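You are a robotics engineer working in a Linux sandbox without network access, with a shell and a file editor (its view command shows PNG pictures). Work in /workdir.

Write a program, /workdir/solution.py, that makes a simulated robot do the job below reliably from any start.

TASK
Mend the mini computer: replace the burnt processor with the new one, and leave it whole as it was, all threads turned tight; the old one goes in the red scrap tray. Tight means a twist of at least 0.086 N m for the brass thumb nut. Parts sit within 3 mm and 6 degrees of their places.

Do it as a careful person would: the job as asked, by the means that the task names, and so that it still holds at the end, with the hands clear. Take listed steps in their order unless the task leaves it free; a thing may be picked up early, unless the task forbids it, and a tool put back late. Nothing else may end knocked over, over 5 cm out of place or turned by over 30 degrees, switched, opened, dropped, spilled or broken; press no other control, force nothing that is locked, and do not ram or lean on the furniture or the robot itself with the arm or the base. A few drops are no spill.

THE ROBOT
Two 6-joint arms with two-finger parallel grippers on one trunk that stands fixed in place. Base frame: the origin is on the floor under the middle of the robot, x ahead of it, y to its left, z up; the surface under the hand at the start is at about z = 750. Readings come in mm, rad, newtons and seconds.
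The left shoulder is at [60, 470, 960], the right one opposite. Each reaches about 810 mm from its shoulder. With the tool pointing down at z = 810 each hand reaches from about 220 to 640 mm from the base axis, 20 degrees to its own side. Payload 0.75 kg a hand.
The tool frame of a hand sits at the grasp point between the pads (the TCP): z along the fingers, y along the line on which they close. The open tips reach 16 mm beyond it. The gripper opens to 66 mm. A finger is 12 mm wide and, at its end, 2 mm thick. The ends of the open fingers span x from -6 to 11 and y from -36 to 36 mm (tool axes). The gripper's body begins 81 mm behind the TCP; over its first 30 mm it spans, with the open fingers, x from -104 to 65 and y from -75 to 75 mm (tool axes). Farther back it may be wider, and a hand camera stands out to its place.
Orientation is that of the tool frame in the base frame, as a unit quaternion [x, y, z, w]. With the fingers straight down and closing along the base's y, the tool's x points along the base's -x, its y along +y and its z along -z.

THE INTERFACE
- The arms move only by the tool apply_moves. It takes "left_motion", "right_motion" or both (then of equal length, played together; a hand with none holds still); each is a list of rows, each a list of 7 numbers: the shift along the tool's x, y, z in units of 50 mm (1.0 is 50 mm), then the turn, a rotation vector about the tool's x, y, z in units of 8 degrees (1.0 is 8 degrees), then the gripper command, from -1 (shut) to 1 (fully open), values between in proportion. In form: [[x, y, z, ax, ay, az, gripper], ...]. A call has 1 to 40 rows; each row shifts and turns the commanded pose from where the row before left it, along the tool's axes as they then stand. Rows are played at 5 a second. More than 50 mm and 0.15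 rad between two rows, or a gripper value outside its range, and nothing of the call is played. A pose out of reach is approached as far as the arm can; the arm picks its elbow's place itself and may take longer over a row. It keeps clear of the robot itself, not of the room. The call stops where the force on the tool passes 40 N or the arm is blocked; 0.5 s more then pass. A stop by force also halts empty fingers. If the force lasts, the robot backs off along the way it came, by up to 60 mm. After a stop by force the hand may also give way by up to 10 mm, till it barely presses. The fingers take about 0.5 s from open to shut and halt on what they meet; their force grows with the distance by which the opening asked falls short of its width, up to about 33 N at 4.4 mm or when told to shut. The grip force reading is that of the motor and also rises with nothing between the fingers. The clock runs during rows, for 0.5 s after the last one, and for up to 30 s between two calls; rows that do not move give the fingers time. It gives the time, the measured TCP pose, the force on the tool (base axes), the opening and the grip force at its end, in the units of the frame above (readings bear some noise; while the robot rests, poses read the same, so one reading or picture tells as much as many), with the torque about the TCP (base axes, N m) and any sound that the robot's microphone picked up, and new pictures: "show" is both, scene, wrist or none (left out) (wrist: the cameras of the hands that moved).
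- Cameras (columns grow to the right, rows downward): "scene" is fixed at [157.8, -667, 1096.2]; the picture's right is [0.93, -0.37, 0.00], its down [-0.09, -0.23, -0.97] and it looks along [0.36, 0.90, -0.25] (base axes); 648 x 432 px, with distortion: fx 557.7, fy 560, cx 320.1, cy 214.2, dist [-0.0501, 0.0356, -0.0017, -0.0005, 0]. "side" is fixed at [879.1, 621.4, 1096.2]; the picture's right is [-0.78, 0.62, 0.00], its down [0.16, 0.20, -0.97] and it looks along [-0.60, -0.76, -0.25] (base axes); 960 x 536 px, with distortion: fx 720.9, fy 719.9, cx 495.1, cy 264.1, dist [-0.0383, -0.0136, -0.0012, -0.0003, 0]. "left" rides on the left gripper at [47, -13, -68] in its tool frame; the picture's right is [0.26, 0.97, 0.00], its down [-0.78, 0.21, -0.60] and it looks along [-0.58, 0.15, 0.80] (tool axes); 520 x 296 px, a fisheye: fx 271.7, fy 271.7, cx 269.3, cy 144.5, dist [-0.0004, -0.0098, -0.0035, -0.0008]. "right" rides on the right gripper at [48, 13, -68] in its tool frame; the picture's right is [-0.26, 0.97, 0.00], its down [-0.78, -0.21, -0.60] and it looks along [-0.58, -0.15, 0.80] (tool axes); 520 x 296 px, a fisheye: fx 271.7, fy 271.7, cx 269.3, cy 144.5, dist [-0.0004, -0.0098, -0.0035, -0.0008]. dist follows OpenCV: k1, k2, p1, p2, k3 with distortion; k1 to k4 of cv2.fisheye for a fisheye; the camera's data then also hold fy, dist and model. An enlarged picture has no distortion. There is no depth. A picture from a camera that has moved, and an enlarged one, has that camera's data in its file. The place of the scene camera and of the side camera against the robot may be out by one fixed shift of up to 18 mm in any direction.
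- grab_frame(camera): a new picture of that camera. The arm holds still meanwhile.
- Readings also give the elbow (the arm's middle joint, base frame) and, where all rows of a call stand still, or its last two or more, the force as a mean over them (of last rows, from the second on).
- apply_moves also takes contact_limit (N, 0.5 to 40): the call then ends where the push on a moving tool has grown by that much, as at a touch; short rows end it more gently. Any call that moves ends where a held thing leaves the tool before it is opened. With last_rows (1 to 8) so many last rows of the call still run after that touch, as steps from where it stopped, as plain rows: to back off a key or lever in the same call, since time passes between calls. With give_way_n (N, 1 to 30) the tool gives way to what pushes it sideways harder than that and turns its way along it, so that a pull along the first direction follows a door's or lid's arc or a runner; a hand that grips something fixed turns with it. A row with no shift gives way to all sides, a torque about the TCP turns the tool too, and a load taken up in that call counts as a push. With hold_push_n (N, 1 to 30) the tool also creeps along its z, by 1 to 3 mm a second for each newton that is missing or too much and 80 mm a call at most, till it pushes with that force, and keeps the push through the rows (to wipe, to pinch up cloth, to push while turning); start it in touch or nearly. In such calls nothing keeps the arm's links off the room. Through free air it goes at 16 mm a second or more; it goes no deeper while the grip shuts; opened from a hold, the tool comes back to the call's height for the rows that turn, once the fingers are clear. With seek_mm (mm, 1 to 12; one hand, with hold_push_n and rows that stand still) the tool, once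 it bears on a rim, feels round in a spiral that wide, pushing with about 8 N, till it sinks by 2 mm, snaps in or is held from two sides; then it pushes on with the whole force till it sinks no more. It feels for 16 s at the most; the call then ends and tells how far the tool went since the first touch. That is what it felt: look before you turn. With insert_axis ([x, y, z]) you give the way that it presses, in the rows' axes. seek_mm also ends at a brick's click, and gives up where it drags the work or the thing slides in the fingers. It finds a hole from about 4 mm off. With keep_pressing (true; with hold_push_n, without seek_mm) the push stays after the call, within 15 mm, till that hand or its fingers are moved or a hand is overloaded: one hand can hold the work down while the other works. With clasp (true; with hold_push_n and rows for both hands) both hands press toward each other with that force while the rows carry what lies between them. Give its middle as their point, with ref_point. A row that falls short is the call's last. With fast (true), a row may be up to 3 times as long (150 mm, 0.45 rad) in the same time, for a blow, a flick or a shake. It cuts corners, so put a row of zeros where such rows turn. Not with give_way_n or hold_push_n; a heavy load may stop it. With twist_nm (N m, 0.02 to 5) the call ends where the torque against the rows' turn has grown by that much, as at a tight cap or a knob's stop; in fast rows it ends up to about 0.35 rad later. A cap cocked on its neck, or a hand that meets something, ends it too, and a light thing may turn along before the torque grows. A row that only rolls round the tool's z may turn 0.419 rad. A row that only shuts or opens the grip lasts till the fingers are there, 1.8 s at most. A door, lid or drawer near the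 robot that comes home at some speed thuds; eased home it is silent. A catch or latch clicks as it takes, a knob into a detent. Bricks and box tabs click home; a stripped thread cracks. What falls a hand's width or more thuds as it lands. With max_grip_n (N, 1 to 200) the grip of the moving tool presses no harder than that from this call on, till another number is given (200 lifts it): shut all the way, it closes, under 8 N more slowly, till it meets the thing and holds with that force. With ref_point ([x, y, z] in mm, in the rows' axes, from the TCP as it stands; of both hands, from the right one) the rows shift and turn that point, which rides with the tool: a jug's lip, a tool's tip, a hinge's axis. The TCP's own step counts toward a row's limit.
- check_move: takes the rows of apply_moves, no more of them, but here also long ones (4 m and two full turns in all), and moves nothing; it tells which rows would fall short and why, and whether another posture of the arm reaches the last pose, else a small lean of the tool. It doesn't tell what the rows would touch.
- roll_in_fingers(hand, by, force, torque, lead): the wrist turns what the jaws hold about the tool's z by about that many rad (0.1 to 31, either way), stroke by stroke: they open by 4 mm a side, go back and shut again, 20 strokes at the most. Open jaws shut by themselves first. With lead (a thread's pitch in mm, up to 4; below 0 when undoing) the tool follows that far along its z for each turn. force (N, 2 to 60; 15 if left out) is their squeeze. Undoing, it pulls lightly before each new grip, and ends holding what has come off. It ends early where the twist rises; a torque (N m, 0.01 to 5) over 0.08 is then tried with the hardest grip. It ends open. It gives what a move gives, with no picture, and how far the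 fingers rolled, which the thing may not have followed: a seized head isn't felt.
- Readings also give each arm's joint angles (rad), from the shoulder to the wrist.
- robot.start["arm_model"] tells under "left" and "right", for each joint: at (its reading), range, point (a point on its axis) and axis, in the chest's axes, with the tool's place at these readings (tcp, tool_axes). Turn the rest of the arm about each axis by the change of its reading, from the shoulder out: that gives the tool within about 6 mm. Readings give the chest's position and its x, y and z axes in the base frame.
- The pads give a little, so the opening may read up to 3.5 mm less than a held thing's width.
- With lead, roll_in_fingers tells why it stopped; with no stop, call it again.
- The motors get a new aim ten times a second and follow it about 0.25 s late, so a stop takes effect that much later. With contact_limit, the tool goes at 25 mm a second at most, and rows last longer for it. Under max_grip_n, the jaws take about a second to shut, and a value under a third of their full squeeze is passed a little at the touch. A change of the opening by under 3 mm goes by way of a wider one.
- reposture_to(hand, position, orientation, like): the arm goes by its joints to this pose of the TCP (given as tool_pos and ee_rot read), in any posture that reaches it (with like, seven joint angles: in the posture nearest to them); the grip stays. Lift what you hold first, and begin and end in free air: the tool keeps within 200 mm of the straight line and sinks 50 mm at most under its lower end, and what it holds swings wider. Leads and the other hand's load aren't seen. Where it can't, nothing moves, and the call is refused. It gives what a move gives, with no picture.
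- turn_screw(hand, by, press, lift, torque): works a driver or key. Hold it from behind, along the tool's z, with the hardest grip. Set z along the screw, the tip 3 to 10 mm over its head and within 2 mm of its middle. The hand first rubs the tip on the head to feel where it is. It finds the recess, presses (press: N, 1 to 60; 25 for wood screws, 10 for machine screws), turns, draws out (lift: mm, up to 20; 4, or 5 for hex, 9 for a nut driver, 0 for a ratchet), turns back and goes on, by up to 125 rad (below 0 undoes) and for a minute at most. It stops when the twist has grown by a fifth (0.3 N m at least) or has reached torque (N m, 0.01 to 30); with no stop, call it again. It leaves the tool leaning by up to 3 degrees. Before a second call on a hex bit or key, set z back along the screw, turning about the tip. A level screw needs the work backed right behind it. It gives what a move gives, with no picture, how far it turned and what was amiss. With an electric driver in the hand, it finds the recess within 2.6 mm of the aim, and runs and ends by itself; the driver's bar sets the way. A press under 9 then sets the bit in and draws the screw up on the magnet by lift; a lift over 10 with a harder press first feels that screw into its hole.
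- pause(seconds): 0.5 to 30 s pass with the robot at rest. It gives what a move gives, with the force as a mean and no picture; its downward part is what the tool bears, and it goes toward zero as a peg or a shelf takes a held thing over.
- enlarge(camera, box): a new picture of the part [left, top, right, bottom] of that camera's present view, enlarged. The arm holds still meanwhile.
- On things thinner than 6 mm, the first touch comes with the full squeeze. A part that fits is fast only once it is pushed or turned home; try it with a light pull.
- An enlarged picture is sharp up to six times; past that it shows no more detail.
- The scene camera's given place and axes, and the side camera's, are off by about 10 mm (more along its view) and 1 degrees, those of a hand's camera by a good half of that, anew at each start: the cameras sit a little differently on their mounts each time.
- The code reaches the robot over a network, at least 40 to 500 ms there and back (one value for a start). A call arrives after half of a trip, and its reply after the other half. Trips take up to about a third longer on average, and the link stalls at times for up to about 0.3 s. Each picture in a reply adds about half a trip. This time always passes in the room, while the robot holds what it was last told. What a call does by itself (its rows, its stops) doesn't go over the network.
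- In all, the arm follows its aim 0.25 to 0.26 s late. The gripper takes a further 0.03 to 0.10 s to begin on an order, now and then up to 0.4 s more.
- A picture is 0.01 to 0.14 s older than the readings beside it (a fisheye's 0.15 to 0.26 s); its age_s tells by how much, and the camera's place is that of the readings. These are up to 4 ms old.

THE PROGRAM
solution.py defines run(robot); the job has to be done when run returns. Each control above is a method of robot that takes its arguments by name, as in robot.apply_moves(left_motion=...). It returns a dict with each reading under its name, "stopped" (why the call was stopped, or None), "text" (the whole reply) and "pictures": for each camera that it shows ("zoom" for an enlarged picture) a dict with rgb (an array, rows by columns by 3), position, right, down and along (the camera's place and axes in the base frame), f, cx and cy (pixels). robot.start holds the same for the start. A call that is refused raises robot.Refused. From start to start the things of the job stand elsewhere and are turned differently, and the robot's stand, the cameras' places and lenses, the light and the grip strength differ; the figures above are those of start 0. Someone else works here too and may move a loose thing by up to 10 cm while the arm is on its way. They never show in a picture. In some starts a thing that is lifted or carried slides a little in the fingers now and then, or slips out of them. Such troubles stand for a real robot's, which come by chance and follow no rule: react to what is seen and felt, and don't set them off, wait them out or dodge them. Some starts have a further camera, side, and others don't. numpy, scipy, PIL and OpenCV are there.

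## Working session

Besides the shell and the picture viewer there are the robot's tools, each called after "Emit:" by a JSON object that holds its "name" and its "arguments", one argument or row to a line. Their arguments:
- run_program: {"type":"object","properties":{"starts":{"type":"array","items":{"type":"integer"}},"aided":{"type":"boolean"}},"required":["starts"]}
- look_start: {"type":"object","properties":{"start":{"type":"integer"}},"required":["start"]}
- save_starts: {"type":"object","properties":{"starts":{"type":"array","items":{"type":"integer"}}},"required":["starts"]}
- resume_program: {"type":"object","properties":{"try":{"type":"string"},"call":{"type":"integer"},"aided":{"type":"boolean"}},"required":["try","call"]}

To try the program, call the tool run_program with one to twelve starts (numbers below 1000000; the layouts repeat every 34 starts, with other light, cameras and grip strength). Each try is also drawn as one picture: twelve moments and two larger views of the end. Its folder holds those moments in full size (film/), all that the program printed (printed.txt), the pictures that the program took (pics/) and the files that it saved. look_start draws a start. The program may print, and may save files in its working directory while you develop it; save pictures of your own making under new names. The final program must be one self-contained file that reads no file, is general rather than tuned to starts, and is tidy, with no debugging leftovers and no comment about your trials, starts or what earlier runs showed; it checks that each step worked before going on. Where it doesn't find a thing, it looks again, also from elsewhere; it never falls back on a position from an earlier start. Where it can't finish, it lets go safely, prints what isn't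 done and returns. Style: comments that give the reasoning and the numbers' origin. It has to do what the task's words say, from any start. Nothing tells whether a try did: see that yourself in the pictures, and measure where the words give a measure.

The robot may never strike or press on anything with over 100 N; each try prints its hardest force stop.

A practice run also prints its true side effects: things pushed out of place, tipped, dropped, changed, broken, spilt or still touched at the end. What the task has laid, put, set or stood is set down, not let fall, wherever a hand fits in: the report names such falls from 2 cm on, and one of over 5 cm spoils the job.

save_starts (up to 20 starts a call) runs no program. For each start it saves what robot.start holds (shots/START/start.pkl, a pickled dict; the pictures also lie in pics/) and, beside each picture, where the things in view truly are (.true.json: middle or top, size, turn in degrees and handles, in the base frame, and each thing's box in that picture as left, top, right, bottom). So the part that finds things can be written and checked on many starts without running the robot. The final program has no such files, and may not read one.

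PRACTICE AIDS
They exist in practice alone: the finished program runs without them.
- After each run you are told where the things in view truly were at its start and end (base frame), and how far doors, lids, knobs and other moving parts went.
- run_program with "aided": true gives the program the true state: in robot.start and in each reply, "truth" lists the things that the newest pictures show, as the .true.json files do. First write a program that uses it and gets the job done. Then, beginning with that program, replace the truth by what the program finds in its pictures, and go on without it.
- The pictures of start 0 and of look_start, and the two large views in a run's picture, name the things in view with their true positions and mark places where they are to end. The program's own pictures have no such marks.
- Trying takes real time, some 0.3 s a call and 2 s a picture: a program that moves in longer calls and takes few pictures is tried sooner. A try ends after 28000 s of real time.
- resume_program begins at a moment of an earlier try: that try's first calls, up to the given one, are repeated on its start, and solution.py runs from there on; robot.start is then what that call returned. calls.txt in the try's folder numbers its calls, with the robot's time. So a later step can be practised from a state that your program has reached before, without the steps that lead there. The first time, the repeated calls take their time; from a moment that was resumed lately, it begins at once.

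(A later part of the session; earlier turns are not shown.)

View /workdir/runs/033_start215/film.png

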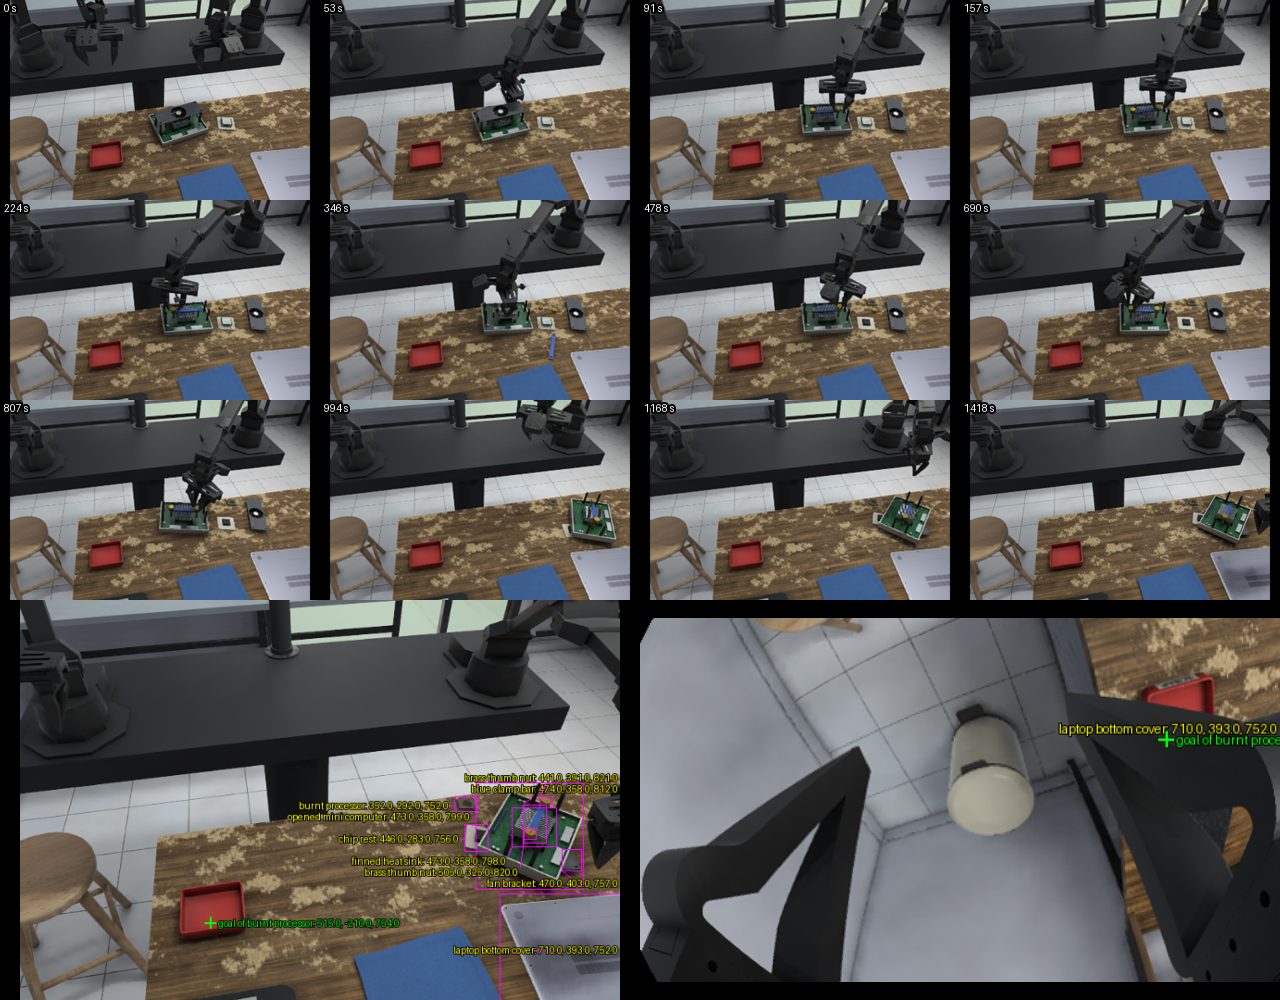

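```bash
cd /workdir; awk '/=== step 13/,/^ *> 61[0-9]/' runs/033_start215/log.txt | cut -c1-200 | tail -130
```

```text
< attempt True
=== step 14 tighten a thumb nut call 544 t 793.5
> 544 t794 attempt tighten nut1
< attempt True
=== step 15 tighten a thumb nut call 544 t 793.5
> 544 t794 attempt tighten nut0
 545 move [413.5 116.8 852.4]@-42 err [ 1.  -3.6  3. ] [-0.7 -0.1 -0.2] F [12.9, -13.7, -2.5]
 546 fit computer 0.84/437  [ 1.   1.8 -0.4] [1.  0.4 0. ] at [402.7  70.8 749.6]@-104 0.2s
 546 fit nut0 0.89/134  [-0.4 -0.3 -0.1] [ 0.9  0.  -0. ]  SEAT [-0.   1.2 -0.2] tilt 0.9 yaw 0.0 0.1s
 547 move [413.9 115.  834.3]@-42 err [-0.9 -0.3 -0.5] [ 0.  -0.1 -0.6] F [2.2, -1.5, 5.1]
 548 fit computer 0.85/403  [-0.4 -0.2  0.8] [-0.  -0.1 -0. ] at [402.6  71.2 750.4]@-104 0.2s
 548 fit nut0 0.91/126  [0.7 0.7 0. ] [-0.  0.  0.]  SEAT [ 0.1  0.2 -0.2] tilt 0.0 yaw 0.0 0.1s
 549 move [414.  115.5 823.6]@-42 err [-1.   0.5 -1.4] [ 0.1  0.  -0.3] F [-9.0, 9.2, 2.2]
 > 549 t803 screw_down L nut0 2
  550 roll -2.70 {} -> -2.707 [0.15, 0.29, 0.05] gap 27.5
  551 fit computer 0.80/372  [-0.6 -0.9  0.1] [ 0.8 -0.  -0.3] at [401.9  72.  750.5]@-104 0.4s
  551 fit nut0 0.84/132  [-0.6 -0.3  0.3] [ 0.1 -0.2 -0. ]  SEAT [0.2 0.9 0.1] tilt 0.2 yaw 0.0 0.0s
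  552 move [412.7 116.5 824.1]@116 err [ 0.3 -0.   0.7] [-0.2 -0.1  0.1] F [12.1, -12.0, -5.8]
  553 grip 0 -> 16.8 31.8 moved [-0.9  0.  -0.5]
  ## 554 apply_moves {'twist_nm': 0.13} ['stopped in row 10 (left hand): the held thing left the tool; the commanded pose is now the measured one']
  554 roll 2.70 {'twist_nm': 0.13} -> 0.342 [-0.01, -0.08, 0.0] gap 0.0
  555 grip 28 -> 27.9 0.0 moved [-2.8 -1.9 -0. ]
  556 roll -2.70 {} -> -2.693 [-0.23, -0.25, -0.14] gap 27.4
  557 fit computer 0.81/308  [-5.6  7.3  0.4] [ 1.1  0.2 -4. ] at [410.3  75.8 750.9]@-108 0.4s
  557 fit nut0 0.90/33 BAD [-0.  -0.3  0.2] [ 0.  -0.1  0. ]  SEAT [-0.   1.1  0.3] tilt 0.1 yaw 0.0 0.0s
  557 fit nut0 0.84/40  [ 0.4  1.9 -0. ] [  3.9 -15.9  -0. ]  SEAT [ 1.4 -0.6  0.1] tilt 16.6 yaw 0.0 0.0s
  558 move [422.  118.5 824.7]@113 err [-19.  -12.1   1. ] [ 0.3  0.8 -0.9] F [-22.2, 14.6, 12.7]
  559 move [422.  118.5 824.7]@113 err [ -4.9 -10.    0.4] [-0.6 -0.2 -2. ] F [-18.7, 9.4, 8.7]
  560 move [422.  118.5 824.7]@113 err [ -4.9 -10.    1.9] [-0.8 -0.3 -1.6] F [4.3, -15.9, -2.7]
  561 move [422.  118.5 824.7]@113 err [-4.1 -7.   1.5] [-0.8 -0.4 -1. ] F [-2.2, -10.5, -3.1]
  562 grip 0 -> 0.1 23.9 moved [13.4 15.8  1. ]
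  TROUBLE the fingers didn't close on the thumb nut
 PRINT Setback: the fingers didn't close on the thumb nut.
 > 562 t822 recover nut0
  564 grip 8.1 -> 7.1 0.2 moved [ 0.7  0.7 -0.8]
  565 move [431.6 128.  846.9]@114 err [16.3 20.1 -3.9] [0.7 0.  2.7] F [0.4, -0.7, -7.5]
  > 565 t826 refind L computer
   566 move [360.2  93.  931.9]@-48 err [14.9 11.3 -1.5] [ 0.7 -1.   1.3] F [1.4, -1.5, -6.9]
   567 grip 66.0 -> 65.9 0.1 moved [-0.4 -0.7  1.8]
   568 fit computer 0.34/1183 BAD [-6.2 11.9 -1.4] [-0.3 -1.1  1.7] at [423.5  78.1 749.5]@-106 0.5s
   568 fit computer 0.92/1205  [-14.   16.2  -0.9] [-1.2 -0.5 -6.3] at [430.1  84.1 750.4]@-114 0.9s
  > 568 t834 refind L nut0
   569 move [429.5 125.6 883.6]@-42 err [15.7 15.1 -1.4] [ 0.2 -0.6  1.8] F [-4.6, 3.3, 1.9]
   570 fit computer 0.87/578  [-0.3  1.7 -0.9] [1.2 0.2 0. ] at [431.8  83.7 749.5]@-114 0.2s
   570 fit nut0 0.67/136  [ 0.7 -1.9 -0.5] [ 0.8  4.2 -0. ]  SEAT [-0.6 -0.  -0.4] tilt 12.9 yaw 0.0 0.0s
 > 570 t837 park L nut0
  > 570 t837 take L nut0
   > 570 t837 any_grip L nut0
   < any_grip ([-0.2 -0.1 20.8]@-160,27.50,17.50)
   571 move [452.8 123.5 872.6]@-42 err [ 4.4  6.3 -0.5] [ 0.2 -0.2  0.9] F [-13.1, 11.1, -0.2]
   572 fit computer 0.87/377  [-0.2 -1.2  0.9] [ 0.6  0.4 -0.1] at [430.8  84.4 750.4]@-114 0.2s
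   572 fit nut0 0.76/134  [-0.3 -0.  -0.1] [-1.5  6.2 -0. ]  SEAT [-0.4  0.2 -0.5] tilt 6.7 yaw 0.0 0.0s
   573 move [450.  126.5 841.7]@-42 err [4.3 2.2 1.5] [ 0.2 -0.3 -0. ] F [14.4, -11.7, -3.3]
   574 move [450.  126.5 841.7]@-42 err [2.9 3.1 0. ] [-0.  -0.3  0.5] F [13.7, -12.7, -4.0]
   575 move [450.  126.5 841.7]@-42 err [ 1.   2.2 -1.1] [ 0.1 -0.   0.2] F [-8.7, 7.4, 1.6]
   576 move [450.  126.5 841.7]@-42 err [ 1.   2.2 -1.1] [ 0.1 -0.   0.2] F [-12.0, 10.2, 0.5]
   577 move [450.  126.5 841.7]@-42 err [ 1.3  1.9 -0.8] [0.2 0.1 0.2] F [-11.3, 10.1, 1.3]
   578 move [450.  126.5 841.7]@-42 err [0.2 0.3 0.3] [-0.1  0.1 -0.1] F [11.7, -9.8, -4.9]
   579 fit computer 0.89/380  [ 0.5 -0.2  0.6] [ 0.  -0.1  0.1] at [430.4  84.  751. ]@-114 0.2s
   579 fit nut0 0.89/126  [-0.   0.5  0.3] [-2.   3.9 -0. ]  SEAT [-0.  -0.1 -0.2] tilt 2.3 yaw 0.0 0.1s
   580 move [447.9 127.8 842.3]@-42 err [ 0.2 -0.9  0.4] [-0.2 -0.1 -0.1] F [13.1, -10.9, -3.9]
   581 fit computer 0.86/380  [-0.3  0.3 -0.2] [ 0.1 -0.  -0.1] at [430.8  84.1 750.8]@-114 0.2s
   581 fit nut0 0.93/126  [ 0.  -0.   0.5] [ 0.4 -0.2  0. ]  SEAT [-0.1 -0.1  0.3] tilt 0.4 yaw 0.0 0.1s
   582 move [449.8 126.1 824.6]@-42 err [ 0.6  1.2 -0.3] [ 0.4  0.  -0.1] F [2.6, -1.0, 2.9]
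   583 grip 0 -> 16.8 32.3 moved [ 0.3 -0.3  0.1]
   ## 584 apply_moves {} ['stopped in row 9 (left hand): the force on the tool passed its limit at 40 N (the readings are from after the stop); the commanded pose is now the measured one']
   584 move [444.1 133.  868.4]@-43 err [ -5.5   4.1 -39.5] [2.3 3.1 0.9] F [-2.2, 3.0, -2.1] gap 17.1
   TROUBLE the left arm was stopped: stopped in row 9 (left hand): the force on the tool passed its limit at 40 N (the readings are from after the stop); the commanded pose is now the measured one
  TROUBLE the left arm was stopped: stopped in row 9 (left hand): the force on the tool passed its limit at 40 N (the readings are from after the stop); the commanded pose is now the measured one
 PRINT Setback: the left arm was stopped: stopped in row 9 (left hand): the force on the tool passed its limit at 40 N (the readings are from after the stop); the commanded pose is now the measured on
 > 584 t855 recover nut0
  586 move [438.8 137.4 848.9]@-42 err [ -4.2   2.3 -15.2] [1.1 1.3 0.2] F [5.1, -5.7, -21.1] gap 17.0
  587 fit nut0 0.80/92  [-0.7  0.1 -0.6] [-0.5  3.3 -0. ] hand [ -3.8  -0.1 -20.6] [ 13.   -0.7 179.5] SEAT [ -6.6 -20.9   9.2] tilt 2.5 yaw 0.0 0.1s
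  > 587 t858 set_down L nut0 parking
   > 587 t858 parking L nut0
   < parking [528. 204. 750.]@150
   ## 588 apply_moves {} ['stopped in row 7 (left hand): the force on the tool passed its limit at 47 N (the readings are from after the stop); the commanded pose is now the measured one']
   588 move [528.8 203.8 796.9]@-30 err [ -7.9 -18.3  28.4] [-1.2 -0.6 -2.4] F [0.5, -0.2, 6.3] gap 16.3
   TROUBLE the left arm was stopped: stopped in row 7 (left hand): the force on the tool passed its limit at 47 N (the readings are from after the stop); the commanded pose is now the measured one
  TROUBLE the left arm was stopped: stopped in row 7 (left hand): the force on the tool passed its limit at 47 N (the readings are from after the stop); the commanded pose is now the measured one
 PRINT Setback: the left arm was stopped: stopped in row 7 (left hand): the force on the tool passed its limit at 47 N (the readings are from after the stop); the commanded pose is now the measured on
 > 588 t860 recover nut0
  590 move [520.9 185.5 845.3]@-32 err [ -5.6   2.3 -16.8] [ 1.4  1.7 -1.1] F [11.4, -7.3, -17.8] gap 16.3
  591 fit nut0 0.70/107  [ 5.6 -0.1  4.5] [-0.5 -0.7 -0. ] hand [ -8.7   0.1 -15.3] [ 14.   -0.8 179.4] 0.1s
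  > 591 t863 set_down L nut0 parking
   > 591 t863 parking L nut0
   < parking [528. 204. 750.]@150
   ## 592 apply_moves {} ['stopped in row 4 (left hand): the force on the tool passed its limit at 45 N (the readings are from after the stop); the commanded pose is now the measured one']
   592 move [533.4 200.9 792.4]@-30 err [ -5.5 -13.8  32.2] [-0.7 -0.6 -1.9] F [-3.1, 3.0, -1.6] gap 16.2
   TROUBLE the left arm was stopped: stopped in row 4 (left hand): the force on the tool passed its limit at 45 N (the readings are from after the stop); the commanded pose is now the measured one
  TROUBLE the left arm was stopped: stopped in row 4 (left hand): the force on the tool passed its limit at 45 N (the readings are from after the stop); the commanded pose is now the measured one
 PRINT Setback: the left arm was stopped: stopped in row 4 (left hand): the force on the tool passed its limit at 45 N (the readings are from after the stop); the commanded pose is now the measured on
 > 592 t865 recover nut0
  594 move [528.4 188.1 844.6]@-31 err [ -6.4   1.8 -14.8] [ 1.3  1.8 -0.6] F [4.8, -2.9, -17.7] gap 16.5
  595 fit nut0 0.70/113  [1.5 0.  0.5] [-0.7 -2.4  0. ] hand [-10.1  -0.  -14.6] [ 17.8  -1.  179.1] 0.1s
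  > 595 t868 set_down L nut0 parking
   > 595 t868 parking L nut0
   < parking [528. 204. 750.]@150
   ## 596 apply_moves {} ['stopped in row 4 (left hand): the force on the tool passed its limit at 46 N (the readings are from after the stop); the commanded pose is now the measured one']
   596 move [534.2 200.7 792.2]@-30 err [  0.2 -10.9  32.3] [-1.2 -1.6 -1.3] F [0.6, -0.2, 2.9] gap 16.0
   TROUBLE the left arm was stopped: stopped in row 4 (left hand): the force on the tool passed its limit at 46 N (the readings are from after the stop); the commanded pose is now the measured one
  TROUBLE the left arm was stopped: stopped in row 4 (left hand): the force on the tool passed its limit at 46 N (the readings are from after the stop); the commanded pose is now the measured one
 PRINT Setback: the left arm was stopped: stopped in row 4 (left hand): the force on the tool passed its limit at 46 N (the readings are from after the stop); the commanded pose is now the measured on
 > 596 t870 recover nut0
  598 move [534.4 189.8 844.5]@-31 err [ -5.2   0.7 -14.2] [ 1.5  1.6 -0.7] F [7.9, -4.7, -16.5] gap 16.2
  599 fit nut0 0.71/123  [2.6 0.1 0.6] [-0.6 -1.6  0. ] hand [-12.6  -0.1 -13.4] [ 20.3  -1.  178.8] 0.1s
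  > 599 t873 set_down L nut0 parking
   > 599 t873 parking L nut0
   < parking [528. 204. 750.]@150
   600 move [536.2 199.7 791.9]@-30 err [  4.9 -10.7  28.2] [-1.5 -1.9 -0.5] F [-5.8, -0.5, 35.8] gap 9.1
   601 fit nut0 0.72/122  [ 9.3 -0.2  6.1] [-0.7 -8.   0. ] hand [-20.2   0.2  -5.4] [ 32.8  -1.  176.9] 0.1s
   > 601 t875 parking L nut0
   < parking [360. 212. 750.]@159
   ## 602 apply_moves {} ['stopped in row 8 (left hand): the held thing left the tool; the commanded pose is now the measured one']
   602 move [375.8 206.  788.3]@-21 err [34.1 12.9 38.1] [ 1.9 -0.6  0.9] F [-7.4, 7.1, 2.3] gap 0.0
   TROUBLE the left arm was stopped: stopped in row 8 (left hand): the held thing left the tool; the commanded pose is now the measured one
  TROUBLE the left arm was stopped: stopped in row 8 (left hand): the held thing left the tool; the commanded pose is now the measured one
 PRINT Setback: the left arm was stopped: stopped in row 8 (left hand): the held thing left the tool; the commanded pose is now the measured one.
 > 602 t877 recover nut0
  604 grip 8.0 -> 8.3 0.1 moved [-1.3 -0.2 -1.2]
  605 move [402.7 221.1 844.3]@-20 err [ -0.6   6.1 -18.8] [ 1.5  1.5 -0. ] F [11.8, -9.9, -10.3]
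  > 605 t880 refind L computer
   606 move [380.8  99.3 931.7]@-46 err [  1.4   3.  -10.5] [ 1.4  0.7 -0.2] F [-9.7, 12.0, -2.1]
   607 grip 66.0 -> 65.8 0.1 moved [0.2 0.1 0.5]
   608 fit computer 0.24/1157 BAD [5.3 4.5 0.8] [-0.1 -3.9 -6.8] at [432.7  77.4 751.6]@-121 0.5s
   608 fit computer 0.26/1257 BAD [-7.6  1.   1. ] [ 6.4 -1.4 10.5] at [434.8  90.6 751.8]@-104 0.8s
   609 move [380.9  68.5 931.7]@-12 err [ 0.3  0.9 -0.3] [ 0.4  0.1 -0.2] F [-10.4, 14.4, -2.3]
   610 fit computer 0.25/1215 BAD [ 5.2 -1.6  2.6] [ 2.  -1.8  3.2] at [427.2  80.1 753.4]@-111 0.4s
   610 fit computer 0.26/1165 BAD [23.9 -6.1  3.2] [ 0.4  3.1 -0.3] at [415.4  64.9 754. ]@-114 0.7s
   > 610 t888 find L computer
```

```bash
cd /workdir; awk '/=== step 12/,/=== step 16/' runs/033_start214/log.txt | grep -vE "fit computer" | cut -c1-170 | sed -n '/screw_down/,$p' | cut -c1-150 | head -120
```

```text
 > 336 t510 screw_down L nut0 1
  337 roll -2.70 {} -> -2.695 [0.19, 0.15, 0.0] gap 28.4
  338 fit nut0 0.81/141  [-0.4  0.3  0.5] [0.  0.1 0. ]  SEAT [0.3 0.7 4.8] tilt 0.1 yaw 0.0 0.1s
  339 move [314.7  65.1 828.9]@97 err [-0.1 -1.2  1.3] [-0.2 -0.3 -0. ] F [6.0, -11.3, -4.9]
  340 move [314.7  65.1 828.9]@97 err [ 0.7 -0.5  0.8] [-0.3 -0.1  0.3] F [-0.7, 0.8, 2.9]
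  341 grip 0 -> 16.5 33.1 moved [-1.  -0.2 -0. ]
  342 roll 2.70 {'twist_nm': 0.13} -> 2.702 [-0.31, -0.13, -0.02] gap 16.3
  343 grip 28 -> 28.2 0.1 moved [-0.2  0.3 -0. ]
  344 roll -2.70 {} -> -2.693 [-0.02, 0.08, 0.0] gap 28.2
  345 fit nut0 0.82/142  [ 0.1  0.1 -0.6] [ 0.4 -0.1  0. ]  SEAT [0.3 0.5 4.2] tilt 0.4 yaw 0.0 0.0s
  346 move [314.3  64.8 828. ]@98 err [-0.1  0.3 -0.2] [-0.   0.2  0.2] F [-4.6, 7.4, 1.3]
  347 grip 0 -> 16.7 32.7 moved [0.3 0.2 0. ]
  348 roll 2.70 {'twist_nm': 0.13} -> 2.698 [0.08, 0.31, 0.13] gap 16.7
  349 grip 28 -> 27.9 0.0 moved [0.3 0.2 0. ]
  350 roll -2.70 {} -> -2.697 [-0.01, 0.09, 0.08] gap 27.9
  351 fit nut0 0.80/142  [-0.2  0.  -0.3] [ 0.2 -0.1  0. ]  SEAT [0.5 0.7 3.9] tilt 0.2 yaw 0.0 0.0s
  352 grip 0 -> 16.4 32.9 moved [-0.2  0.4 -1. ]
  353 roll 2.70 {'twist_nm': 0.13} -> 2.698 [0.17, 0.19, 0.07] gap 16.6
  354 grip 28 -> 28.8 0.0 moved [0.3 0.2 0. ]
  355 roll -2.70 {} -> -2.697 [0.05, 0.07, 0.01] gap 28.8
  356 fit nut0 0.82/142  [ 0.1  0.  -0.7] [ 0.2 -0.1 -0. ]  SEAT [0.4 0.6 3.3] tilt 0.2 yaw 0.0 0.0s
  357 grip 0 -> 16.4 32.9 moved [-1.  -0.2 -0. ]
  358 roll 2.70 {'twist_nm': 0.13} -> 2.700 [0.07, 0.17, 0.12] gap 16.5
  359 grip 28 -> 28.6 0.1 moved [-0.2  0.3 -0. ]
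  360 roll -2.70 {} -> -2.698 [-0.23, -0.04, 0.01] gap 28.6
  361 fit nut0 0.80/142  [-0.1 -0.  -0.5] [ 0.2 -0.2  0. ]  SEAT [0.5 0.7 2.8] tilt 0.2 yaw 0.0 0.1s
  362 grip 0 -> 16.8 33.4 moved [ 0.4 -0.6  0.5]
  363 roll 2.70 {'twist_nm': 0.13} -> 2.697 [0.13, 0.27, 0.1] gap 16.8
  364 grip 28 -> 28.0 0.1 moved [-0.3  0.5 -0. ]
  365 roll -2.70 {} -> -2.688 [0.0, 0.01, -0.04] gap 28.0
  366 fit nut0 0.81/141  [ 0.   0.  -0.6] [ 0.4 -0.3 -0. ]  SEAT [0.5 0.6 2.2] tilt 0.5 yaw 0.0 0.0s
  367 grip 0 -> 16.2 33.3 moved [ 0.2 -0.3  0.5]
  368 roll 2.70 {'twist_nm': 0.13} -> 2.698 [0.22, 0.19, 0.08] gap 16.2
  369 grip 28 -> 28.1 0.0 moved [-0.   0.7  0. ]
  370 roll -2.70 {} -> -2.686 [0.03, -0.05, -0.07] gap 28.1
  371 fit nut0 0.79/141  [ 0.1  0.  -0.7] [ 0.5 -0.1  0. ]  SEAT [0.4 0.6 1.5] tilt 0.5 yaw 0.0 0.1s
  372 grip 0 -> 17.2 32.9 moved [-0.1  0.8 -0.5]
  373 roll 2.70 {'twist_nm': 0.13} -> 2.695 [0.16, 0.26, 0.11] gap 17.2
  374 grip 28 -> 27.8 0.1 moved [ 0.8 -0.2  0. ]
  375 roll -2.70 {} -> -2.698 [-0.22, -0.03, -0.01] gap 27.8
  376 fit nut0 0.78/142  [-0.1 -0.1 -0.5] [ 0.3  0.  -0. ]  SEAT [0.5 0.7 1.1] tilt 0.3 yaw 0.0 0.1s
  377 grip 0 -> 16.1 33.0 moved [-0.9 -0.3 -0. ]
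  378 roll 2.70 {'twist_nm': 0.13} -> 2.679 [0.06, -0.12, 0.19] gap 16.4
  379 grip 28 -> 28.2 0.1 moved [-0.3  0.5  0. ]
  380 roll -2.70 {} -> -2.693 [-0.28, -0.09, 0.02] gap 28.2
  381 fit nut0 0.84/133  [ 0.   0.1 -0.9] [0.4 0.1 0. ]  SEAT [0.5 0.7 0.2] tilt 0.4 yaw 0.0 0.1s
  382 grip 0 -> 16.8 32.9 moved [ 0.7 -0.4  0.5]
  ## 383 apply_moves {'twist_nm': 0.13} ['stopped in row 3 (left hand): the torque grew by the amount asked; the commanded pose is now the measured on
  383 roll 2.70 {'twist_nm': 0.13} -> -2.093 [-0.05, 0.07, -0.12] gap 16.5
  384 grip 28 -> 28.1 0.1 moved [-0.7  1.2  0. ]
 385 roll 2.70 {} -> 2.672 [0.19, 0.19, 0.13] gap 28.1
 386 fit nut0 0.87/125  [ 0.6 -0.  -1.1] [-0.2 -0.3 -0. ]  SEAT [ 0.   0.3 -0.9] tilt 0.4 yaw 0.0 0.1s
 387 move [312.3  66.  823.2]@150 err [1.1 0.8 1.5] [0.3 0.1 1.2] F [7.6, -13.1, -4.4]
 388 move [312.3  66.  823.2]@150 err [1.2 0.6 0.8] [-0.3 -0.2  0.6] F [6.8, -10.1, -2.6]
 389 move [312.3  66.  823.2]@150 err [-1.   0.5  1.3] [ 0.  -0.   0.3] F [-6.3, 11.4, 1.3]
 390 move [312.3  66.  823.2]@150 err [ 0.  -1.1  0.1] [ 0.1 -0.   0.1] F [-5.7, 9.8, 1.7]
 391 grip 0 -> 16.8 32.7 moved [1.  0.2 0. ]
 392 roll -1.30 {} -> -1.318 [0.42, 0.15, -0.06] gap 16.3
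 393 grip 28 -> 28.0 0.1 moved [ 1.3 -0.9  0. ]
 394 move [313.2  63.2 845.8]@19 err [-0.   0.9  0.2] [0.1 0.3 0.2] F [0.3, -0.2, -7.4]
 395 fit nut0 0.85/126  [ 0.3 -0.7 -0.6] [-0.2 -0.6 -0. ]  SEAT [-0.6  0.8 -1.4] tilt 0.7 yaw 0.0 0.1s
< attempt True
=== step 13 put in a thumb nut call 395 t 618.9
> 395 t619 attempt put_in nut1
 > 395 t619 take L nut1
  396 move [440.4  58.7 800.5]@-47 err [ 0.4  4.1 -1.3] [0.3 0.2 0.2] F [-12.7, 12.5, 3.3]
  397 fit nut1 0.84/140  [ 0.4  0.2 -0.2] [-0.2  0.4 -0. ]  0.1s
  398 move [439.9  58.7 782.2]@-47 err [ 2.6 -1.2  0.5] [-0.6 -0.5  0.1] F [-7.7, 9.9, 3.2]
  399 move [439.9  58.7 782.2]@-47 err [ 1.7 -0.2  0.5] [-0.2 -0.2  0.1] F [-6.0, 5.4, 1.7]
  400 move [439.9  58.7 782.2]@-47 err [ 0.4  0.3 -0.1] [-0.   0.   0.1] F [0.3, -0.2, 2.6]
  401 fit nut1 0.85/140  [0.  0.1 0.4] [ 0.3  0.4 -0. ]  0.1s
  402 move [440.   58.7 771.2]@-47 err [-1.4 -0.9 -0.2] [-0.1 -0.   0.1] F [1.1, -2.3, 3.5]
  403 grip 0 -> 16.3 33.0 moved [ 0.1  0.4 -0.5]
  404 move [438.8  58.2 782.5]@-47 err [-0.2  1.3 -2.2] [ 0.4  0.1 -0.1] F [6.4, -6.7, -6.7] gap 16.3
  405 fit nut1 0.91/92  [ 0.4 -0.   0.7] [-0.  -0.9 -0. ] hand [ -0.5   0.  -18.7] [  1.6  -0.1 180. ] 0.1s
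 > 405 t632 insert L nut1
  406 move [306.5 -26.8 848.5]@-64 err [ 1.4 -3.2  1.3] [-0.1 -0.3 -0.1] F [9.9, -21.7, -1.9] gap 16.3
  407 fit nut1 0.88/92  [ 0.  -0.   0.1] [-0.1 -0.   0. ] hand [ -0.5   0.  -18.6] [  1.6  -0.1 180. ] SEAT [ 2.3  2.8 27.6] tilt 0.4 yaw 0.0 0.1s
  408 move [305.4 -27.4 838.6]@-64 err [-0.  -0.1  0.6] [ 0.2  0.1 -0.2] F [9.6, -20.1, -1.7] gap 16.3
  409 fit nut1 0.87/92  [0.1 0.  0.2] [-0.1 -0.2 -0. ] hand [ -0.6  -0.  -18.4] [  1.9  -0.1 180. ] SEAT [-0.4  0.2 17.3] tilt 0.5 yaw 0.0 0.1s
  410 move [305.1 -27.8 830.5]@-64 err [ 0.2  0.4 -1.6] [ 0.5  0.3 -0. ] F [1.7, -2.4, 3.9] gap 16.3
  411 fit nut1 0.93/91  [-0.1 -0.  -0.2] [-0.1  0.  -0. ] hand [ -0.5   0.  -18.6] [  1.8  -0.1 180. ] SEAT [-0.4  0.2  6.6] tilt 0.5 yaw 0.0 0.0s
  412 move [305.1 -27.7 823.5]@-64 err [-0.   0.5  2.3] [0.5 0.1 0.1] F [-2.0, 3.4, 5.0] gap 16.3
  413 fit nut1 0.92/90  [-0.1 -0.1 -0.1] [ 0. -0. -0.] hand [ -0.5   0.1 -18.7] [  -1.9   -0.  -180. ] SEAT [0.1 0.5 4.3] tilt 0.3 yaw 0.0 0.0s
 414 grip 28 -> 28.4 0.1 moved [ 0.5  0.6 -1.8]
 > 414 t642 screw_down L nut1 2
  415 roll -2.70 {} -> -2.714 [-0.08, 0.0, 0.01] gap 28.4
  416 fit nut1 0.85/142  [0.2 0.5 0. ] [ 0.4 -0.1 -0. ]  SEAT [ 0.2 -0.   4.3] tilt 0.4 yaw 0.0 0.1s
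  417 move [305.2 -26.2 829.1]@93 err [-1.3  0.4 -0.8] [0.4 0.1 0. ] F [-9.5, 17.3, 0.4]
  418 move [305.2 -26.2 829.1]@93 err [ 0.7  0.9 -0.7] [-0.1  0.1  0.2] F [10.5, -21.1, -2.8]
  419 move [305.2 -26.2 829.1]@93 err [ 0.9  1.4 -0.9] [0.3 0.2 0.1] F [-8.3, 17.9, 0.8]
  420 move [305.2 -26.2 829.1]@93 err [ 0.6  0.5 -0.9] [ 0.2  0.  -0. ] F [10.2, -22.3, -3.3]
  421 grip 0 -> 16.7 33.0 moved [-0.9 -0.2  0.4]
  422 roll 2.70 {'twist_nm': 0.13} -> 2.677 [0.32, 0.05, 0.06] gap 16.7
  423 grip 28 -> 27.8 0.2 moved [ 0.2 -0.5  0.6]
  424 roll -2.70 {} -> -2.714 [-0.13, -0.08, -0.06] gap 27.8
  425 fit nut1 0.87/142  [-0.3 -0.2 -0.4] [ 0.3 -0.1 -0. ]  SEAT [0.3 0.3 3.9] tilt 0.3 yaw 0.0 0.1s
  426 grip 0 -> 16.0 33.1 moved [-0.3 -0.3  0.6]
  427 roll 2.70 {'twist_nm': 0.13} -> 2.677 [0.31, 0.05, 0.0] gap 15.9
  428 grip 28 -> 28.1 0.0 moved [-0.3  0.5 -0. ]
  429 roll -2.70 {} -> -2.716 [-0.02, 0.07, 0.02] gap 28.1
  430 fit nut1 0.84/142  [-0.  -0.  -0.7] [ 0.3 -0.1 -0. ]  SEAT [0.3 0.3 3.2] tilt 0.3 yaw 0.0 0.1s
  431 move [303.6 -25.5 827.9]@93 err [0.3 0.5 0.4] [0. 0. 0.] F [1.8, -2.9, 5.2]
  432 grip 0 -> 16.8 33.0 moved [-0.1  0.2 -1.1]
  433 roll 2.70 {'twist_nm': 0.13} -> 2.674 [-0.03, 0.2, 0.12] gap 16.8
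  434 grip 28 -> 27.8 0.1 moved [0. 0. 0.]
  435 roll -2.70 {} -> -2.716 [0.33, 0.05, -0.01] gap 27.8
  436 fit nut1 0.86/142  [ 0.2  0.3 -0.4] [-0.3  0.1 -0. ]  SEAT [ 0.2 -0.   2.8] tilt 0.3 yaw 0.0 0.1s
  437 move [303.6 -25.2 826.7]@93 err [-1.1 -0.2 -0.2] [ 0.1  0.2 -0.2] F [-8.4, 15.6, 0.2]
  438 move [303.6 -25.2 826.7]@93 err [-0.6  0.  -1.1] [-0.1  0.1 -0. ] F [10.4, -21.0, -4.0]
  439 grip 0 -> 16.4 33.8 moved [-0.2  0.4  0.2]
  440 roll 2.70 {'twist_nm': 0.13} -> 2.674 [0.04, -0.21, -0.03] gap 16.3
  441 grip 28 -> 28.2 0.1 moved [2.3 0.4 1.1]
  442 roll -2.70 {} -> -2.712 [-0.27, -0.16, -0.07] gap 28.2
  443 fit nut1 0.81/143  [-0.1  0.1 -0.3] [ 0.3  0.  -0. ]  SEAT [ 0.4 -0.1  2.6] tilt 0.3 yaw 0.0 0.1s
  444 move [301.5 -25.1 825.7]@93 err [0.2 0.6 0.4] [ 0.1 -0.1  0.1] F [-5.2, 11.2, 2.6]
  445 grip 0 -> 16.8 32.9 moved [0.6 0.3 0. ]
  446 roll 2.70 {'twist_nm': 0.13} -> 2.679 [-0.05, -0.27, 0.0] gap 16.8
  447 grip 28 -> 27.8 0.0 moved [ 0.1 -1.  -1.4]
  448 roll -2.70 {} -> -2.714 [0.19, 0.05, 0.0] gap 27.8
```

```bash
cd /workdir; f(){ awk -v a=$2 -v b=$3 '{n=($1=="##"||$1==">")?$2:$1} n+0>=a&&n+0<=b' runs/033_start$1/log.txt | cut -c1-150; }; f 214 455 535; echo; f 213 545 566
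```

```text
  455 roll -2.70 {} -> -2.712 [-0.08, -0.02, -0.02] gap 27.4
  456 fit computer 0.80/614  [ 0.3 -0.  -0. ] [ 0.  -0.1 -0.1] at [306.7  21.  750.3]@-96 0.2s
  456 fit nut1 0.84/143  [-0.5 -0.2 -0.9] [0.5 0.2 0. ]  SEAT [0.6 0.3 1. ] tilt 0.5 yaw 0.0 0.1s
  457 move [302.3 -25.1 825. ]@93 err [ 0.7 -0.1  2.2] [-0.  -0.2  0. ] F [8.5, -15.1, -0.7]
  458 move [302.3 -25.1 825. ]@93 err [-0.1  0.3 -0.7] [-0.1 -0.1  0.1] F [2.2, -4.5, 3.3]
  459 grip 0 -> 16.5 33.3 moved [-0.1  0.7 -2.8]
  460 roll 2.70 {'twist_nm': 0.13} -> 2.667 [-0.4, -0.03, 0.09] gap 16.5
  461 grip 28 -> 28.4 0.0 moved [-0.   0.1 -1.4]
  462 roll -2.70 {} -> -2.714 [0.28, 0.08, 0.01] gap 28.4
  463 fit computer 0.83/579  [ 0.1 -0.8  0.4] [ 0.1 -0.1 -0.4] at [305.9  21.  750.7]@-96 0.2s
  463 fit nut1 0.80/131  [ 0.  -0.3 -0.7] [-0.   0.3 -0. ]  SEAT [0.4 0.5 0.3] tilt 0.3 yaw 0.0 0.1s
  464 move [301.4 -25.  824.7]@93 err [ 1.6 -2.5  1.5] [-0.4 -0.3 -0.1] F [7.7, -15.8, -4.7]
  465 move [301.4 -25.  824.7]@93 err [ 0.3 -1.   2.2] [-0.1 -0.   0.2] F [7.2, -15.7, -3.5]
  466 move [301.4 -25.  824.7]@93 err [-0.5  0.6 -0.1] [ 0.   0.1 -0.1] F [8.5, -17.5, -3.7]
  467 grip 0 -> 16.7 32.7 moved [0.2 0.1 0. ]
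  ## 468 apply_moves {'twist_nm': 0.13} ['stopped in row 6 (left hand): the torque grew by the amount asked; the commanded pose is now the measured on
  468 roll 2.70 {'twist_nm': 0.13} -> -0.716 [-0.26, -0.16, -0.28] gap 16.4
  469 grip 28 -> 28.3 0.0 moved [-0.5  0.2 -0. ]
  470 roll -2.70 {} -> -2.726 [0.17, 0.02, 0.01] gap 28.3
  471 fit computer 0.84/607  [-1.3 -1.4 -0.3] [ 0.  -0.  -0.9] at [304.6  22.4 750.4]@-97 0.2s
  471 fit nut1 0.88/127  [ 0.5  0.  -0.8] [-0.3  0.1 -0. ]  SEAT [ 0.   0.3 -0.5] tilt 0.3 yaw 0.0 0.1s
  472 move [299.2 -23.2 823.4]@93 err [-3.2 -1.3  0.9] [-0.4 -0.1 -0.3] F [6.9, -15.7, -4.1]
  473 move [299.2 -23.2 823.4]@93 err [ 0.1  0.7 -1.8] [0.1 0.1 0.1] F [-7.9, 17.0, 1.1]
  474 move [299.2 -23.2 823.4]@93 err [1.  0.2 1.5] [-0.1 -0.2 -0.1] F [3.7, -7.1, -6.1]
  475 grip 0 -> 16.3 33.2 moved [-1.2 -0.1 -0. ]
  ## 476 apply_moves {'twist_nm': 0.13} ['stopped in row 3 (left hand): the torque grew by the amount asked; the commanded pose is now the measured on
  476 roll 2.70 {'twist_nm': 0.13} -> -2.450 [0.31, 0.13, 0.01] gap 16.4
  477 grip 28 -> 28.3 0.1 moved [-0.1  1.1 -0. ]
 478 move [299.4 -23.1 847.5]@78 err [-0.9  0.9 -1. ] [0.6 0.4 0.1] F [1.6, -3.1, -6.2]
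 479 fit computer 0.79/708  [ 0.5  0.2 -0.3] [ 0.1 -0.1 -0. ] at [304.8  21.9 750.1]@-97 0.4s
 479 fit nut1 0.84/124  [ 0.3 -0.2 -0.7] [-0.2 -0.2 -0. ]  SEAT [-0.4  0.3 -1.2] tilt 0.2 yaw 0.0 0.0s
> 479 t754 attempt tighten nut1
> 479 t754 attempt tighten nut0
 480 move [311.4  67.2 851.2]@-60 err [0.1 0.3 2.4] [-0.3 -0.2 -0.7] F [8.9, -14.5, -3.1]
 481 fit computer 0.94/580  [ 0.6  1.8 -0.6] [0.6 0.1 0.2] at [306.5  21.  749.5]@-97 0.2s
 481 fit nut0 0.90/130  [-0.8  0.7  1.5] [ 0.6  0.1 -0. ]  SEAT [0.4 0.7 0.1] tilt 0.6 yaw 0.0 0.1s
 482 move [312.2  66.  834.2]@-60 err [-1.7  0.  -1.2] [ 0.2  0.2 -0.7] F [1.8, -3.0, 4.7]
 483 move [312.2  66.  834.2]@-60 err [ 0.6 -1.1  0.1] [-0.2 -0.2  0.1] F [0.8, -1.9, -7.2]
 484 fit computer 0.92/528  [ 0.3 -0.2 -0. ] [0.6 0.1 0. ] at [306.3  20.8 749.5]@-97 0.2s
 484 fit nut0 0.86/129  [0.3 0.1 0.6] [ 0.7 -0.2  0. ]  SEAT [0.2 0.5 0.7] tilt 0.7 yaw 0.0 0.1s
 485 move [312.   65.8 823.7]@-60 err [-0.5  0.7  0.2] [-0.   0.2 -0.3] F [1.4, -2.2, 3.5]
 > 485 t765 screw_down L nut0 2
  486 roll -2.70 {} -> -2.705 [0.24, 0.21, 0.08] gap 28.3
  487 fit computer 0.91/297  [-1.2  0.2  1.5] [ 0.3 -0.2 -0.2] at [306.6  21.9 751. ]@-97 0.4s
  487 fit nut0 0.78/142  [-0.4  0.2  0.1] [ 0.6  0.1 -0. ]  SEAT [0.6 0.6 0.9] tilt 0.6 yaw 0.0 0.0s
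  488 move [312.3  67.1 825.2]@99 err [ 0.9 -0.5  1.7] [-0.4 -0.1  0. ] F [8.3, -12.7, -3.6]
  489 move [312.3  67.1 825.2]@99 err [-0.5 -0.  -1.2] [-0.   0.1  0.2] F [-4.0, 6.9, 2.4]
  490 grip 0 -> 16.5 33.3 moved [-0.5 -0.3  0. ]
  ## 491 apply_moves {'twist_nm': 0.13} ['stopped in row 9 (left hand): the held thing left the tool; the commanded pose is now the measured one']
  491 roll 2.70 {'twist_nm': 0.13} -> -0.243 [-0.25, -0.09, 0.07] gap 0.2
  492 grip 28 -> 28.1 0.0 moved [-0.2  0.3  0. ]
  493 roll -2.70 {} -> -2.702 [0.08, 0.27, -0.05] gap 28.2
  494 fit computer 0.87/405  [-6.6  4.3 -0.2] [ 0.3 -0.1  0.3] at [311.6  27.9 750.7]@-97 0.3s
  494 fit nut0 0.82/41  [ 0.1 -0.  -0.3] [-0.2  0.1  0. ]  SEAT [0.6 0.6 0.5] tilt 0.2 yaw 0.0 0.1s
  495 move [317.1  73.1 824.7]@97 err [-15.6 -12.6   0.8] [-0.7  0.1 -1.9] F [4.1, -17.5, -3.4]
  496 move [317.1  73.1 824.7]@97 err [9.4 7.3 1.8] [ 0.1 -0.2  1.4] F [5.9, -10.7, -3.9]
  497 move [317.1  73.1 824.7]@97 err [ 8.4  6.2 -1.5] [ 0.1 -0.2  1.3] F [-3.8, 4.3, 3.0]
  498 move [317.1  73.1 824.7]@97 err [3.9 2.2 0.8] [ 0.2 -0.   0.6] F [3.6, -6.6, -4.8]
  499 grip 0 -> 15.1 33.2 moved [ 1.1 -0.3  1. ]
  ## 500 apply_moves {'twist_nm': 0.13} ['stopped in row 3 (left hand): the held thing left the tool; the commanded pose is now the measured one']
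  500 roll 2.70 {'twist_nm': 0.13} -> -2.021 [-0.01, 0.05, 0.08] gap 0.0
  501 grip 28 -> 28.0 0.1 moved [0. 0. 0.]
  502 roll -2.70 {} -> -2.700 [0.04, 0.11, 0.01] gap 28.0
  503 fit computer 0.92/341  [-9.6  2.3 -0.4] [ 0.3 -0.  -0.7] at [315.1  37.2 750.4]@-97 0.4s
  503 fit nut0 0.77/108  [0.  0.1 0.2] [ 0.3  0.5 -0. ]  SEAT [0.6 0.4 0.7] tilt 0.6 yaw 0.0 0.0s
  504 move [321.   82.2 824.5]@99 err [ 5.   4.2 -1. ] [-0.2  0.   0.1] F [7.8, -12.3, -3.5]
  505 move [321.   82.2 824.5]@99 err [-1.7 -1.2 -0.9] [ 0.1 -0.2 -0. ] F [-7.8, 11.5, 1.0]
  506 move [321.   82.2 824.5]@99 err [1.9 0.2 1.4] [ 0.1 -0.1 -0.1] F [4.5, -5.5, -6.1]
  507 move [321.   82.2 824.5]@99 err [ 0.9 -1.3  2.3] [-0.2 -0.  -0.1] F [7.6, -12.1, -3.9]
  508 grip 0 -> 17.0 32.8 moved [-0.6 -0.2 -0.1]
  ## 509 apply_moves {'twist_nm': 0.13} ['stopped in row 5 (left hand): the held thing left the tool; the commanded pose is now the measured one']
  509 roll 2.70 {'twist_nm': 0.13} -> -1.454 [0.18, 0.19, 0.09] gap 0.0
  510 grip 28 -> 28.0 0.0 moved [ 0.9 -0.4  0. ]
  511 roll -2.70 {} -> -2.686 [-0.01, -0.04, -0.13] gap 28.3
  512 fit computer 0.91/364  [-2.2 -0.2 -0.2] [ 0.3  0.  -0.2] at [315.2  39.3 750.2]@-98 0.4s
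  512 fit nut0 0.70/77  [ 0.2 -0.1 -0.2] [-0.5  0.6 -0. ]  SEAT [0.4 0.4 0.5] tilt 0.8 yaw 0.0 0.0s
  513 move [321.2  84.5 824.2]@98 err [ 2.5 -0.5  1.4] [-0.5 -0.2 -0.1] F [7.7, -10.5, -4.6]
  514 move [321.2  84.5 824.2]@98 err [-3.2 -0.4 -2.3] [ 0.5  0.2 -0.1] F [0.6, -1.1, 4.0]
  515 move [321.2  84.5 824.2]@98 err [1.1 0.4 0.9] [-0.  -0.1  0.5] F [7.1, -11.8, -4.5]
  516 move [321.2  84.5 824.2]@98 err [-2.5  0.7 -2.9] [0.5 0.2 0. ] F [-1.9, 4.2, 1.9]
  517 grip 0 -> 16.8 32.8 moved [ 1.6  1.2 -0.9]
  ## 518 apply_moves {'twist_nm': 0.13} ['stopped in row 5 (left hand): the torque grew by the amount asked; the commanded pose is now the measured on
  518 roll 2.70 {'twist_nm': 0.13} -> -1.300 [-0.09, -0.11, -0.02] gap 16.7
  519 grip 28 -> 28.4 0.0 moved [-0.3  0.5 -0. ]
  520 roll -2.70 {} -> -2.712 [0.22, 0.19, 0.08] gap 28.4
  521 fit computer 0.91/286  [ 0.1 -1.   0.4] [ 0.2 -0.2  0.7] at [314.2  39.4 750.6]@-97 0.2s
  521 fit nut0 0.80/133  [-0.2 -0.   0.1] [ 0.5  0.3 -0. ]  SEAT [0.6 0.6 0.6] tilt 0.6 yaw 0.0 0.1s
  522 move [319.9  84.7 824.6]@101 err [-0.9  0.5  0.6] [ 0.2  0.1 -0.1] F [8.6, -12.2, -3.7]
  523 move [319.9  84.7 824.6]@101 err [ 1.   1.  -1.3] [-0.   0.1  0.2] F [-5.9, 8.6, 1.5]
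  524 move [319.9  84.7 824.6]@101 err [ 0.8 -0.4 -0.5] [ 0. -0. -0.] F [1.1, 0.6, -7.4]
  525 grip 0 -> 16.6 32.9 moved [-0.7 -0.  -0. ]
  ## 526 apply_moves {'twist_nm': 0.13} ['stopped in row 2 (left hand): the torque grew by the amount asked; the commanded pose is now the measured on
  526 roll 2.70 {'twist_nm': 0.13} -> -2.581 [-0.25, -0.07, -0.15] gap 16.6
  527 grip 28 -> 28.0 0.0 moved [ 0.1 -0.1  0.5]
 528 move [319.6  83.2 847.1]@94 err [0.1 0.5 0.1] [ 0.2 -0.   0.2] F [-0.1, 0.8, -5.7]
 529 fit computer 0.94/374  [-1.6 -0.5 -0.1] [ 0.3 -0.1 -0.3] at [313.9  41.1 750.5]@-97 0.2s
 529 fit nut0 0.82/130  [ 0.3 -0.1 -0.2] [ 0.1 -0.   0. ]  SEAT [0.3 0.5 0.4] tilt 0.1 yaw 0.0 0.1s
> 529 t821 attempt put_in fan bracket
 > 529 t821 take L fan bracket
  530 move [333.3 289.2 803.3]@-12 err [-3.7 -1.8  0.7] [-0.4  0.3  1. ] F [2.0, -0.4, 5.3]
  531 fit fan bracket 0.91/296  [0.2 0.2 0.4] [ 0.1 -0.2  0.2]  0.2s
  532 move [333.6 289.4 785.7]@-12 err [-1.7  2.1 -2.1] [ 0.3  0.2 -0. ] F [-1.1, -0.5, 4.7]
  533 move [333.6 289.4 785.7]@-12 err [ 1.1 -1.3  2. ] [-0.3 -0.4 -0. ] F [-1.3, 1.0, -8.7]
  534 move [333.6 289.4 785.7]@-12 err [-0.7  0.2 -1.5] [ 0.2  0.2 -0.4] F [-7.4, 4.0, 2.3]
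  535 fit fan bracket 0.88/292  [-0.7  0.  -0.6] [ 0.1 -0.1 -0.1]  0.1s

  545 fit computer 0.90/376  [-0.4 -0.4  1.2] [ 0.8 -0.3 -0.1] at [310.9 125.1 750.6]@-96 0.3s
  545 fit nut0 0.74/143  [-0.5 -0.   0.4] [-0.   0.3  0. ]  SEAT [0.7 0.8 1. ] tilt 0.3 yaw 0.0 0.0s
  546 move [315.7 170.5 824.8]@108 err [-0.1 -0.3  0.9] [-0.  -0.   0.5] F [8.2, -8.5, -4.4]
  547 grip 0 -> 16.8 32.9 moved [0. 0. 0.]
  ## 548 apply_moves {'twist_nm': 0.13} ['stopped in row 3 (left hand): the torque grew by the amount asked; the commanded pose is now the measured on
  548 roll 2.70 {'twist_nm': 0.13} -> -1.852 [0.18, 0.13, -0.18] gap 16.3
  549 grip 28 -> 28.2 0.0 moved [0.2 0.2 0. ]
  550 roll -2.70 {} -> -2.726 [0.02, 0.03, -0.03] gap 28.2
  551 fit computer 0.90/397  [-0.6 -0.6 -0.6] [ 0.8 -0.2  0. ] at [310.4 125.7 750. ]@-96 0.2s
  551 fit nut0 0.76/143  [-0.1 -0.   0.1] [ 0.2  0.3 -0. ]  SEAT [0.8 0.9 1. ] tilt 0.3 yaw 0.0 0.1s
  552 grip 0 -> 16.7 33.2 moved [0.6 0.5 0. ]
  ## 553 apply_moves {'twist_nm': 0.13} ['stopped in row 6 (left hand): the held thing left the tool; the commanded pose is now the measured one']
  553 roll 2.70 {'twist_nm': 0.13} -> -1.265 [-0.02, -0.01, -0.01] gap 0.0
  554 grip 28 -> 28.0 0.1 moved [-0. -0. -0.]
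  555 roll -2.70 {} -> -2.691 [-0.21, -0.01, -0.1] gap 28.0
  556 fit computer 0.85/407  [-3.8 -0.1 -0.3] [ 0.8 -0.   0.4] at [310.7 129.5 749.7]@-96 0.4s
  556 fit nut0 0.87/68  [ 0.6  0.1 -0.9] [ 0.3 -0.1  0. ]  SEAT [0.4 0.4 0.2] tilt 0.3 yaw 0.0 0.0s
  557 move [314.9 174.9 823.3]@105 err [4.5 1.2 0.8] [-0.  -0.3 -1.3] F [6.2, -7.3, -3.9]
  558 move [314.9 174.9 823.3]@105 err [-1.8 -0.6 -0.8] [ 0.2  0.1 -0.4] F [6.9, -7.7, -2.0]
  559 move [314.9 174.9 823.3]@105 err [-0.4  0.3 -0. ] [0.  0.1 0.1] F [4.3, -6.5, -2.8]
  560 grip 0 -> 16.6 33.1 moved [ 0.4  0.3 -0.2]
  ## 561 apply_moves {'twist_nm': 0.13} ['stopped in row 3 (left hand): the torque grew by the amount asked; the commanded pose is now the measured on
  561 roll 2.70 {'twist_nm': 0.13} -> -2.251 [0.12, 0.03, -0.23] gap 16.3
  562 grip 28 -> 28.3 0.1 moved [0.3 0.3 0. ]
  563 roll -2.70 {} -> -2.733 [0.18, 0.14, -0.02] gap 28.3
  564 fit computer 0.90/382  [0.3 0.1 0.1] [ 0.7 -0.3  0.2] at [310.8 129.2 749.8]@-96 0.2s
  564 fit nut0 0.77/132  [-0.1  0.   0.2] [ 0.1  0.3 -0. ]  SEAT [0.5 0.5 0.3] tilt 0.3 yaw 0.0 0.1s
  565 move [315.  174.9 823.4]@108 err [-0.8  0.  -0.3] [0.1 0.1 1.3] F [0.1, -0.3, 1.8]
  566 grip 0 -> 16.2 33.0 moved [0.8 0.2 0. ]
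```

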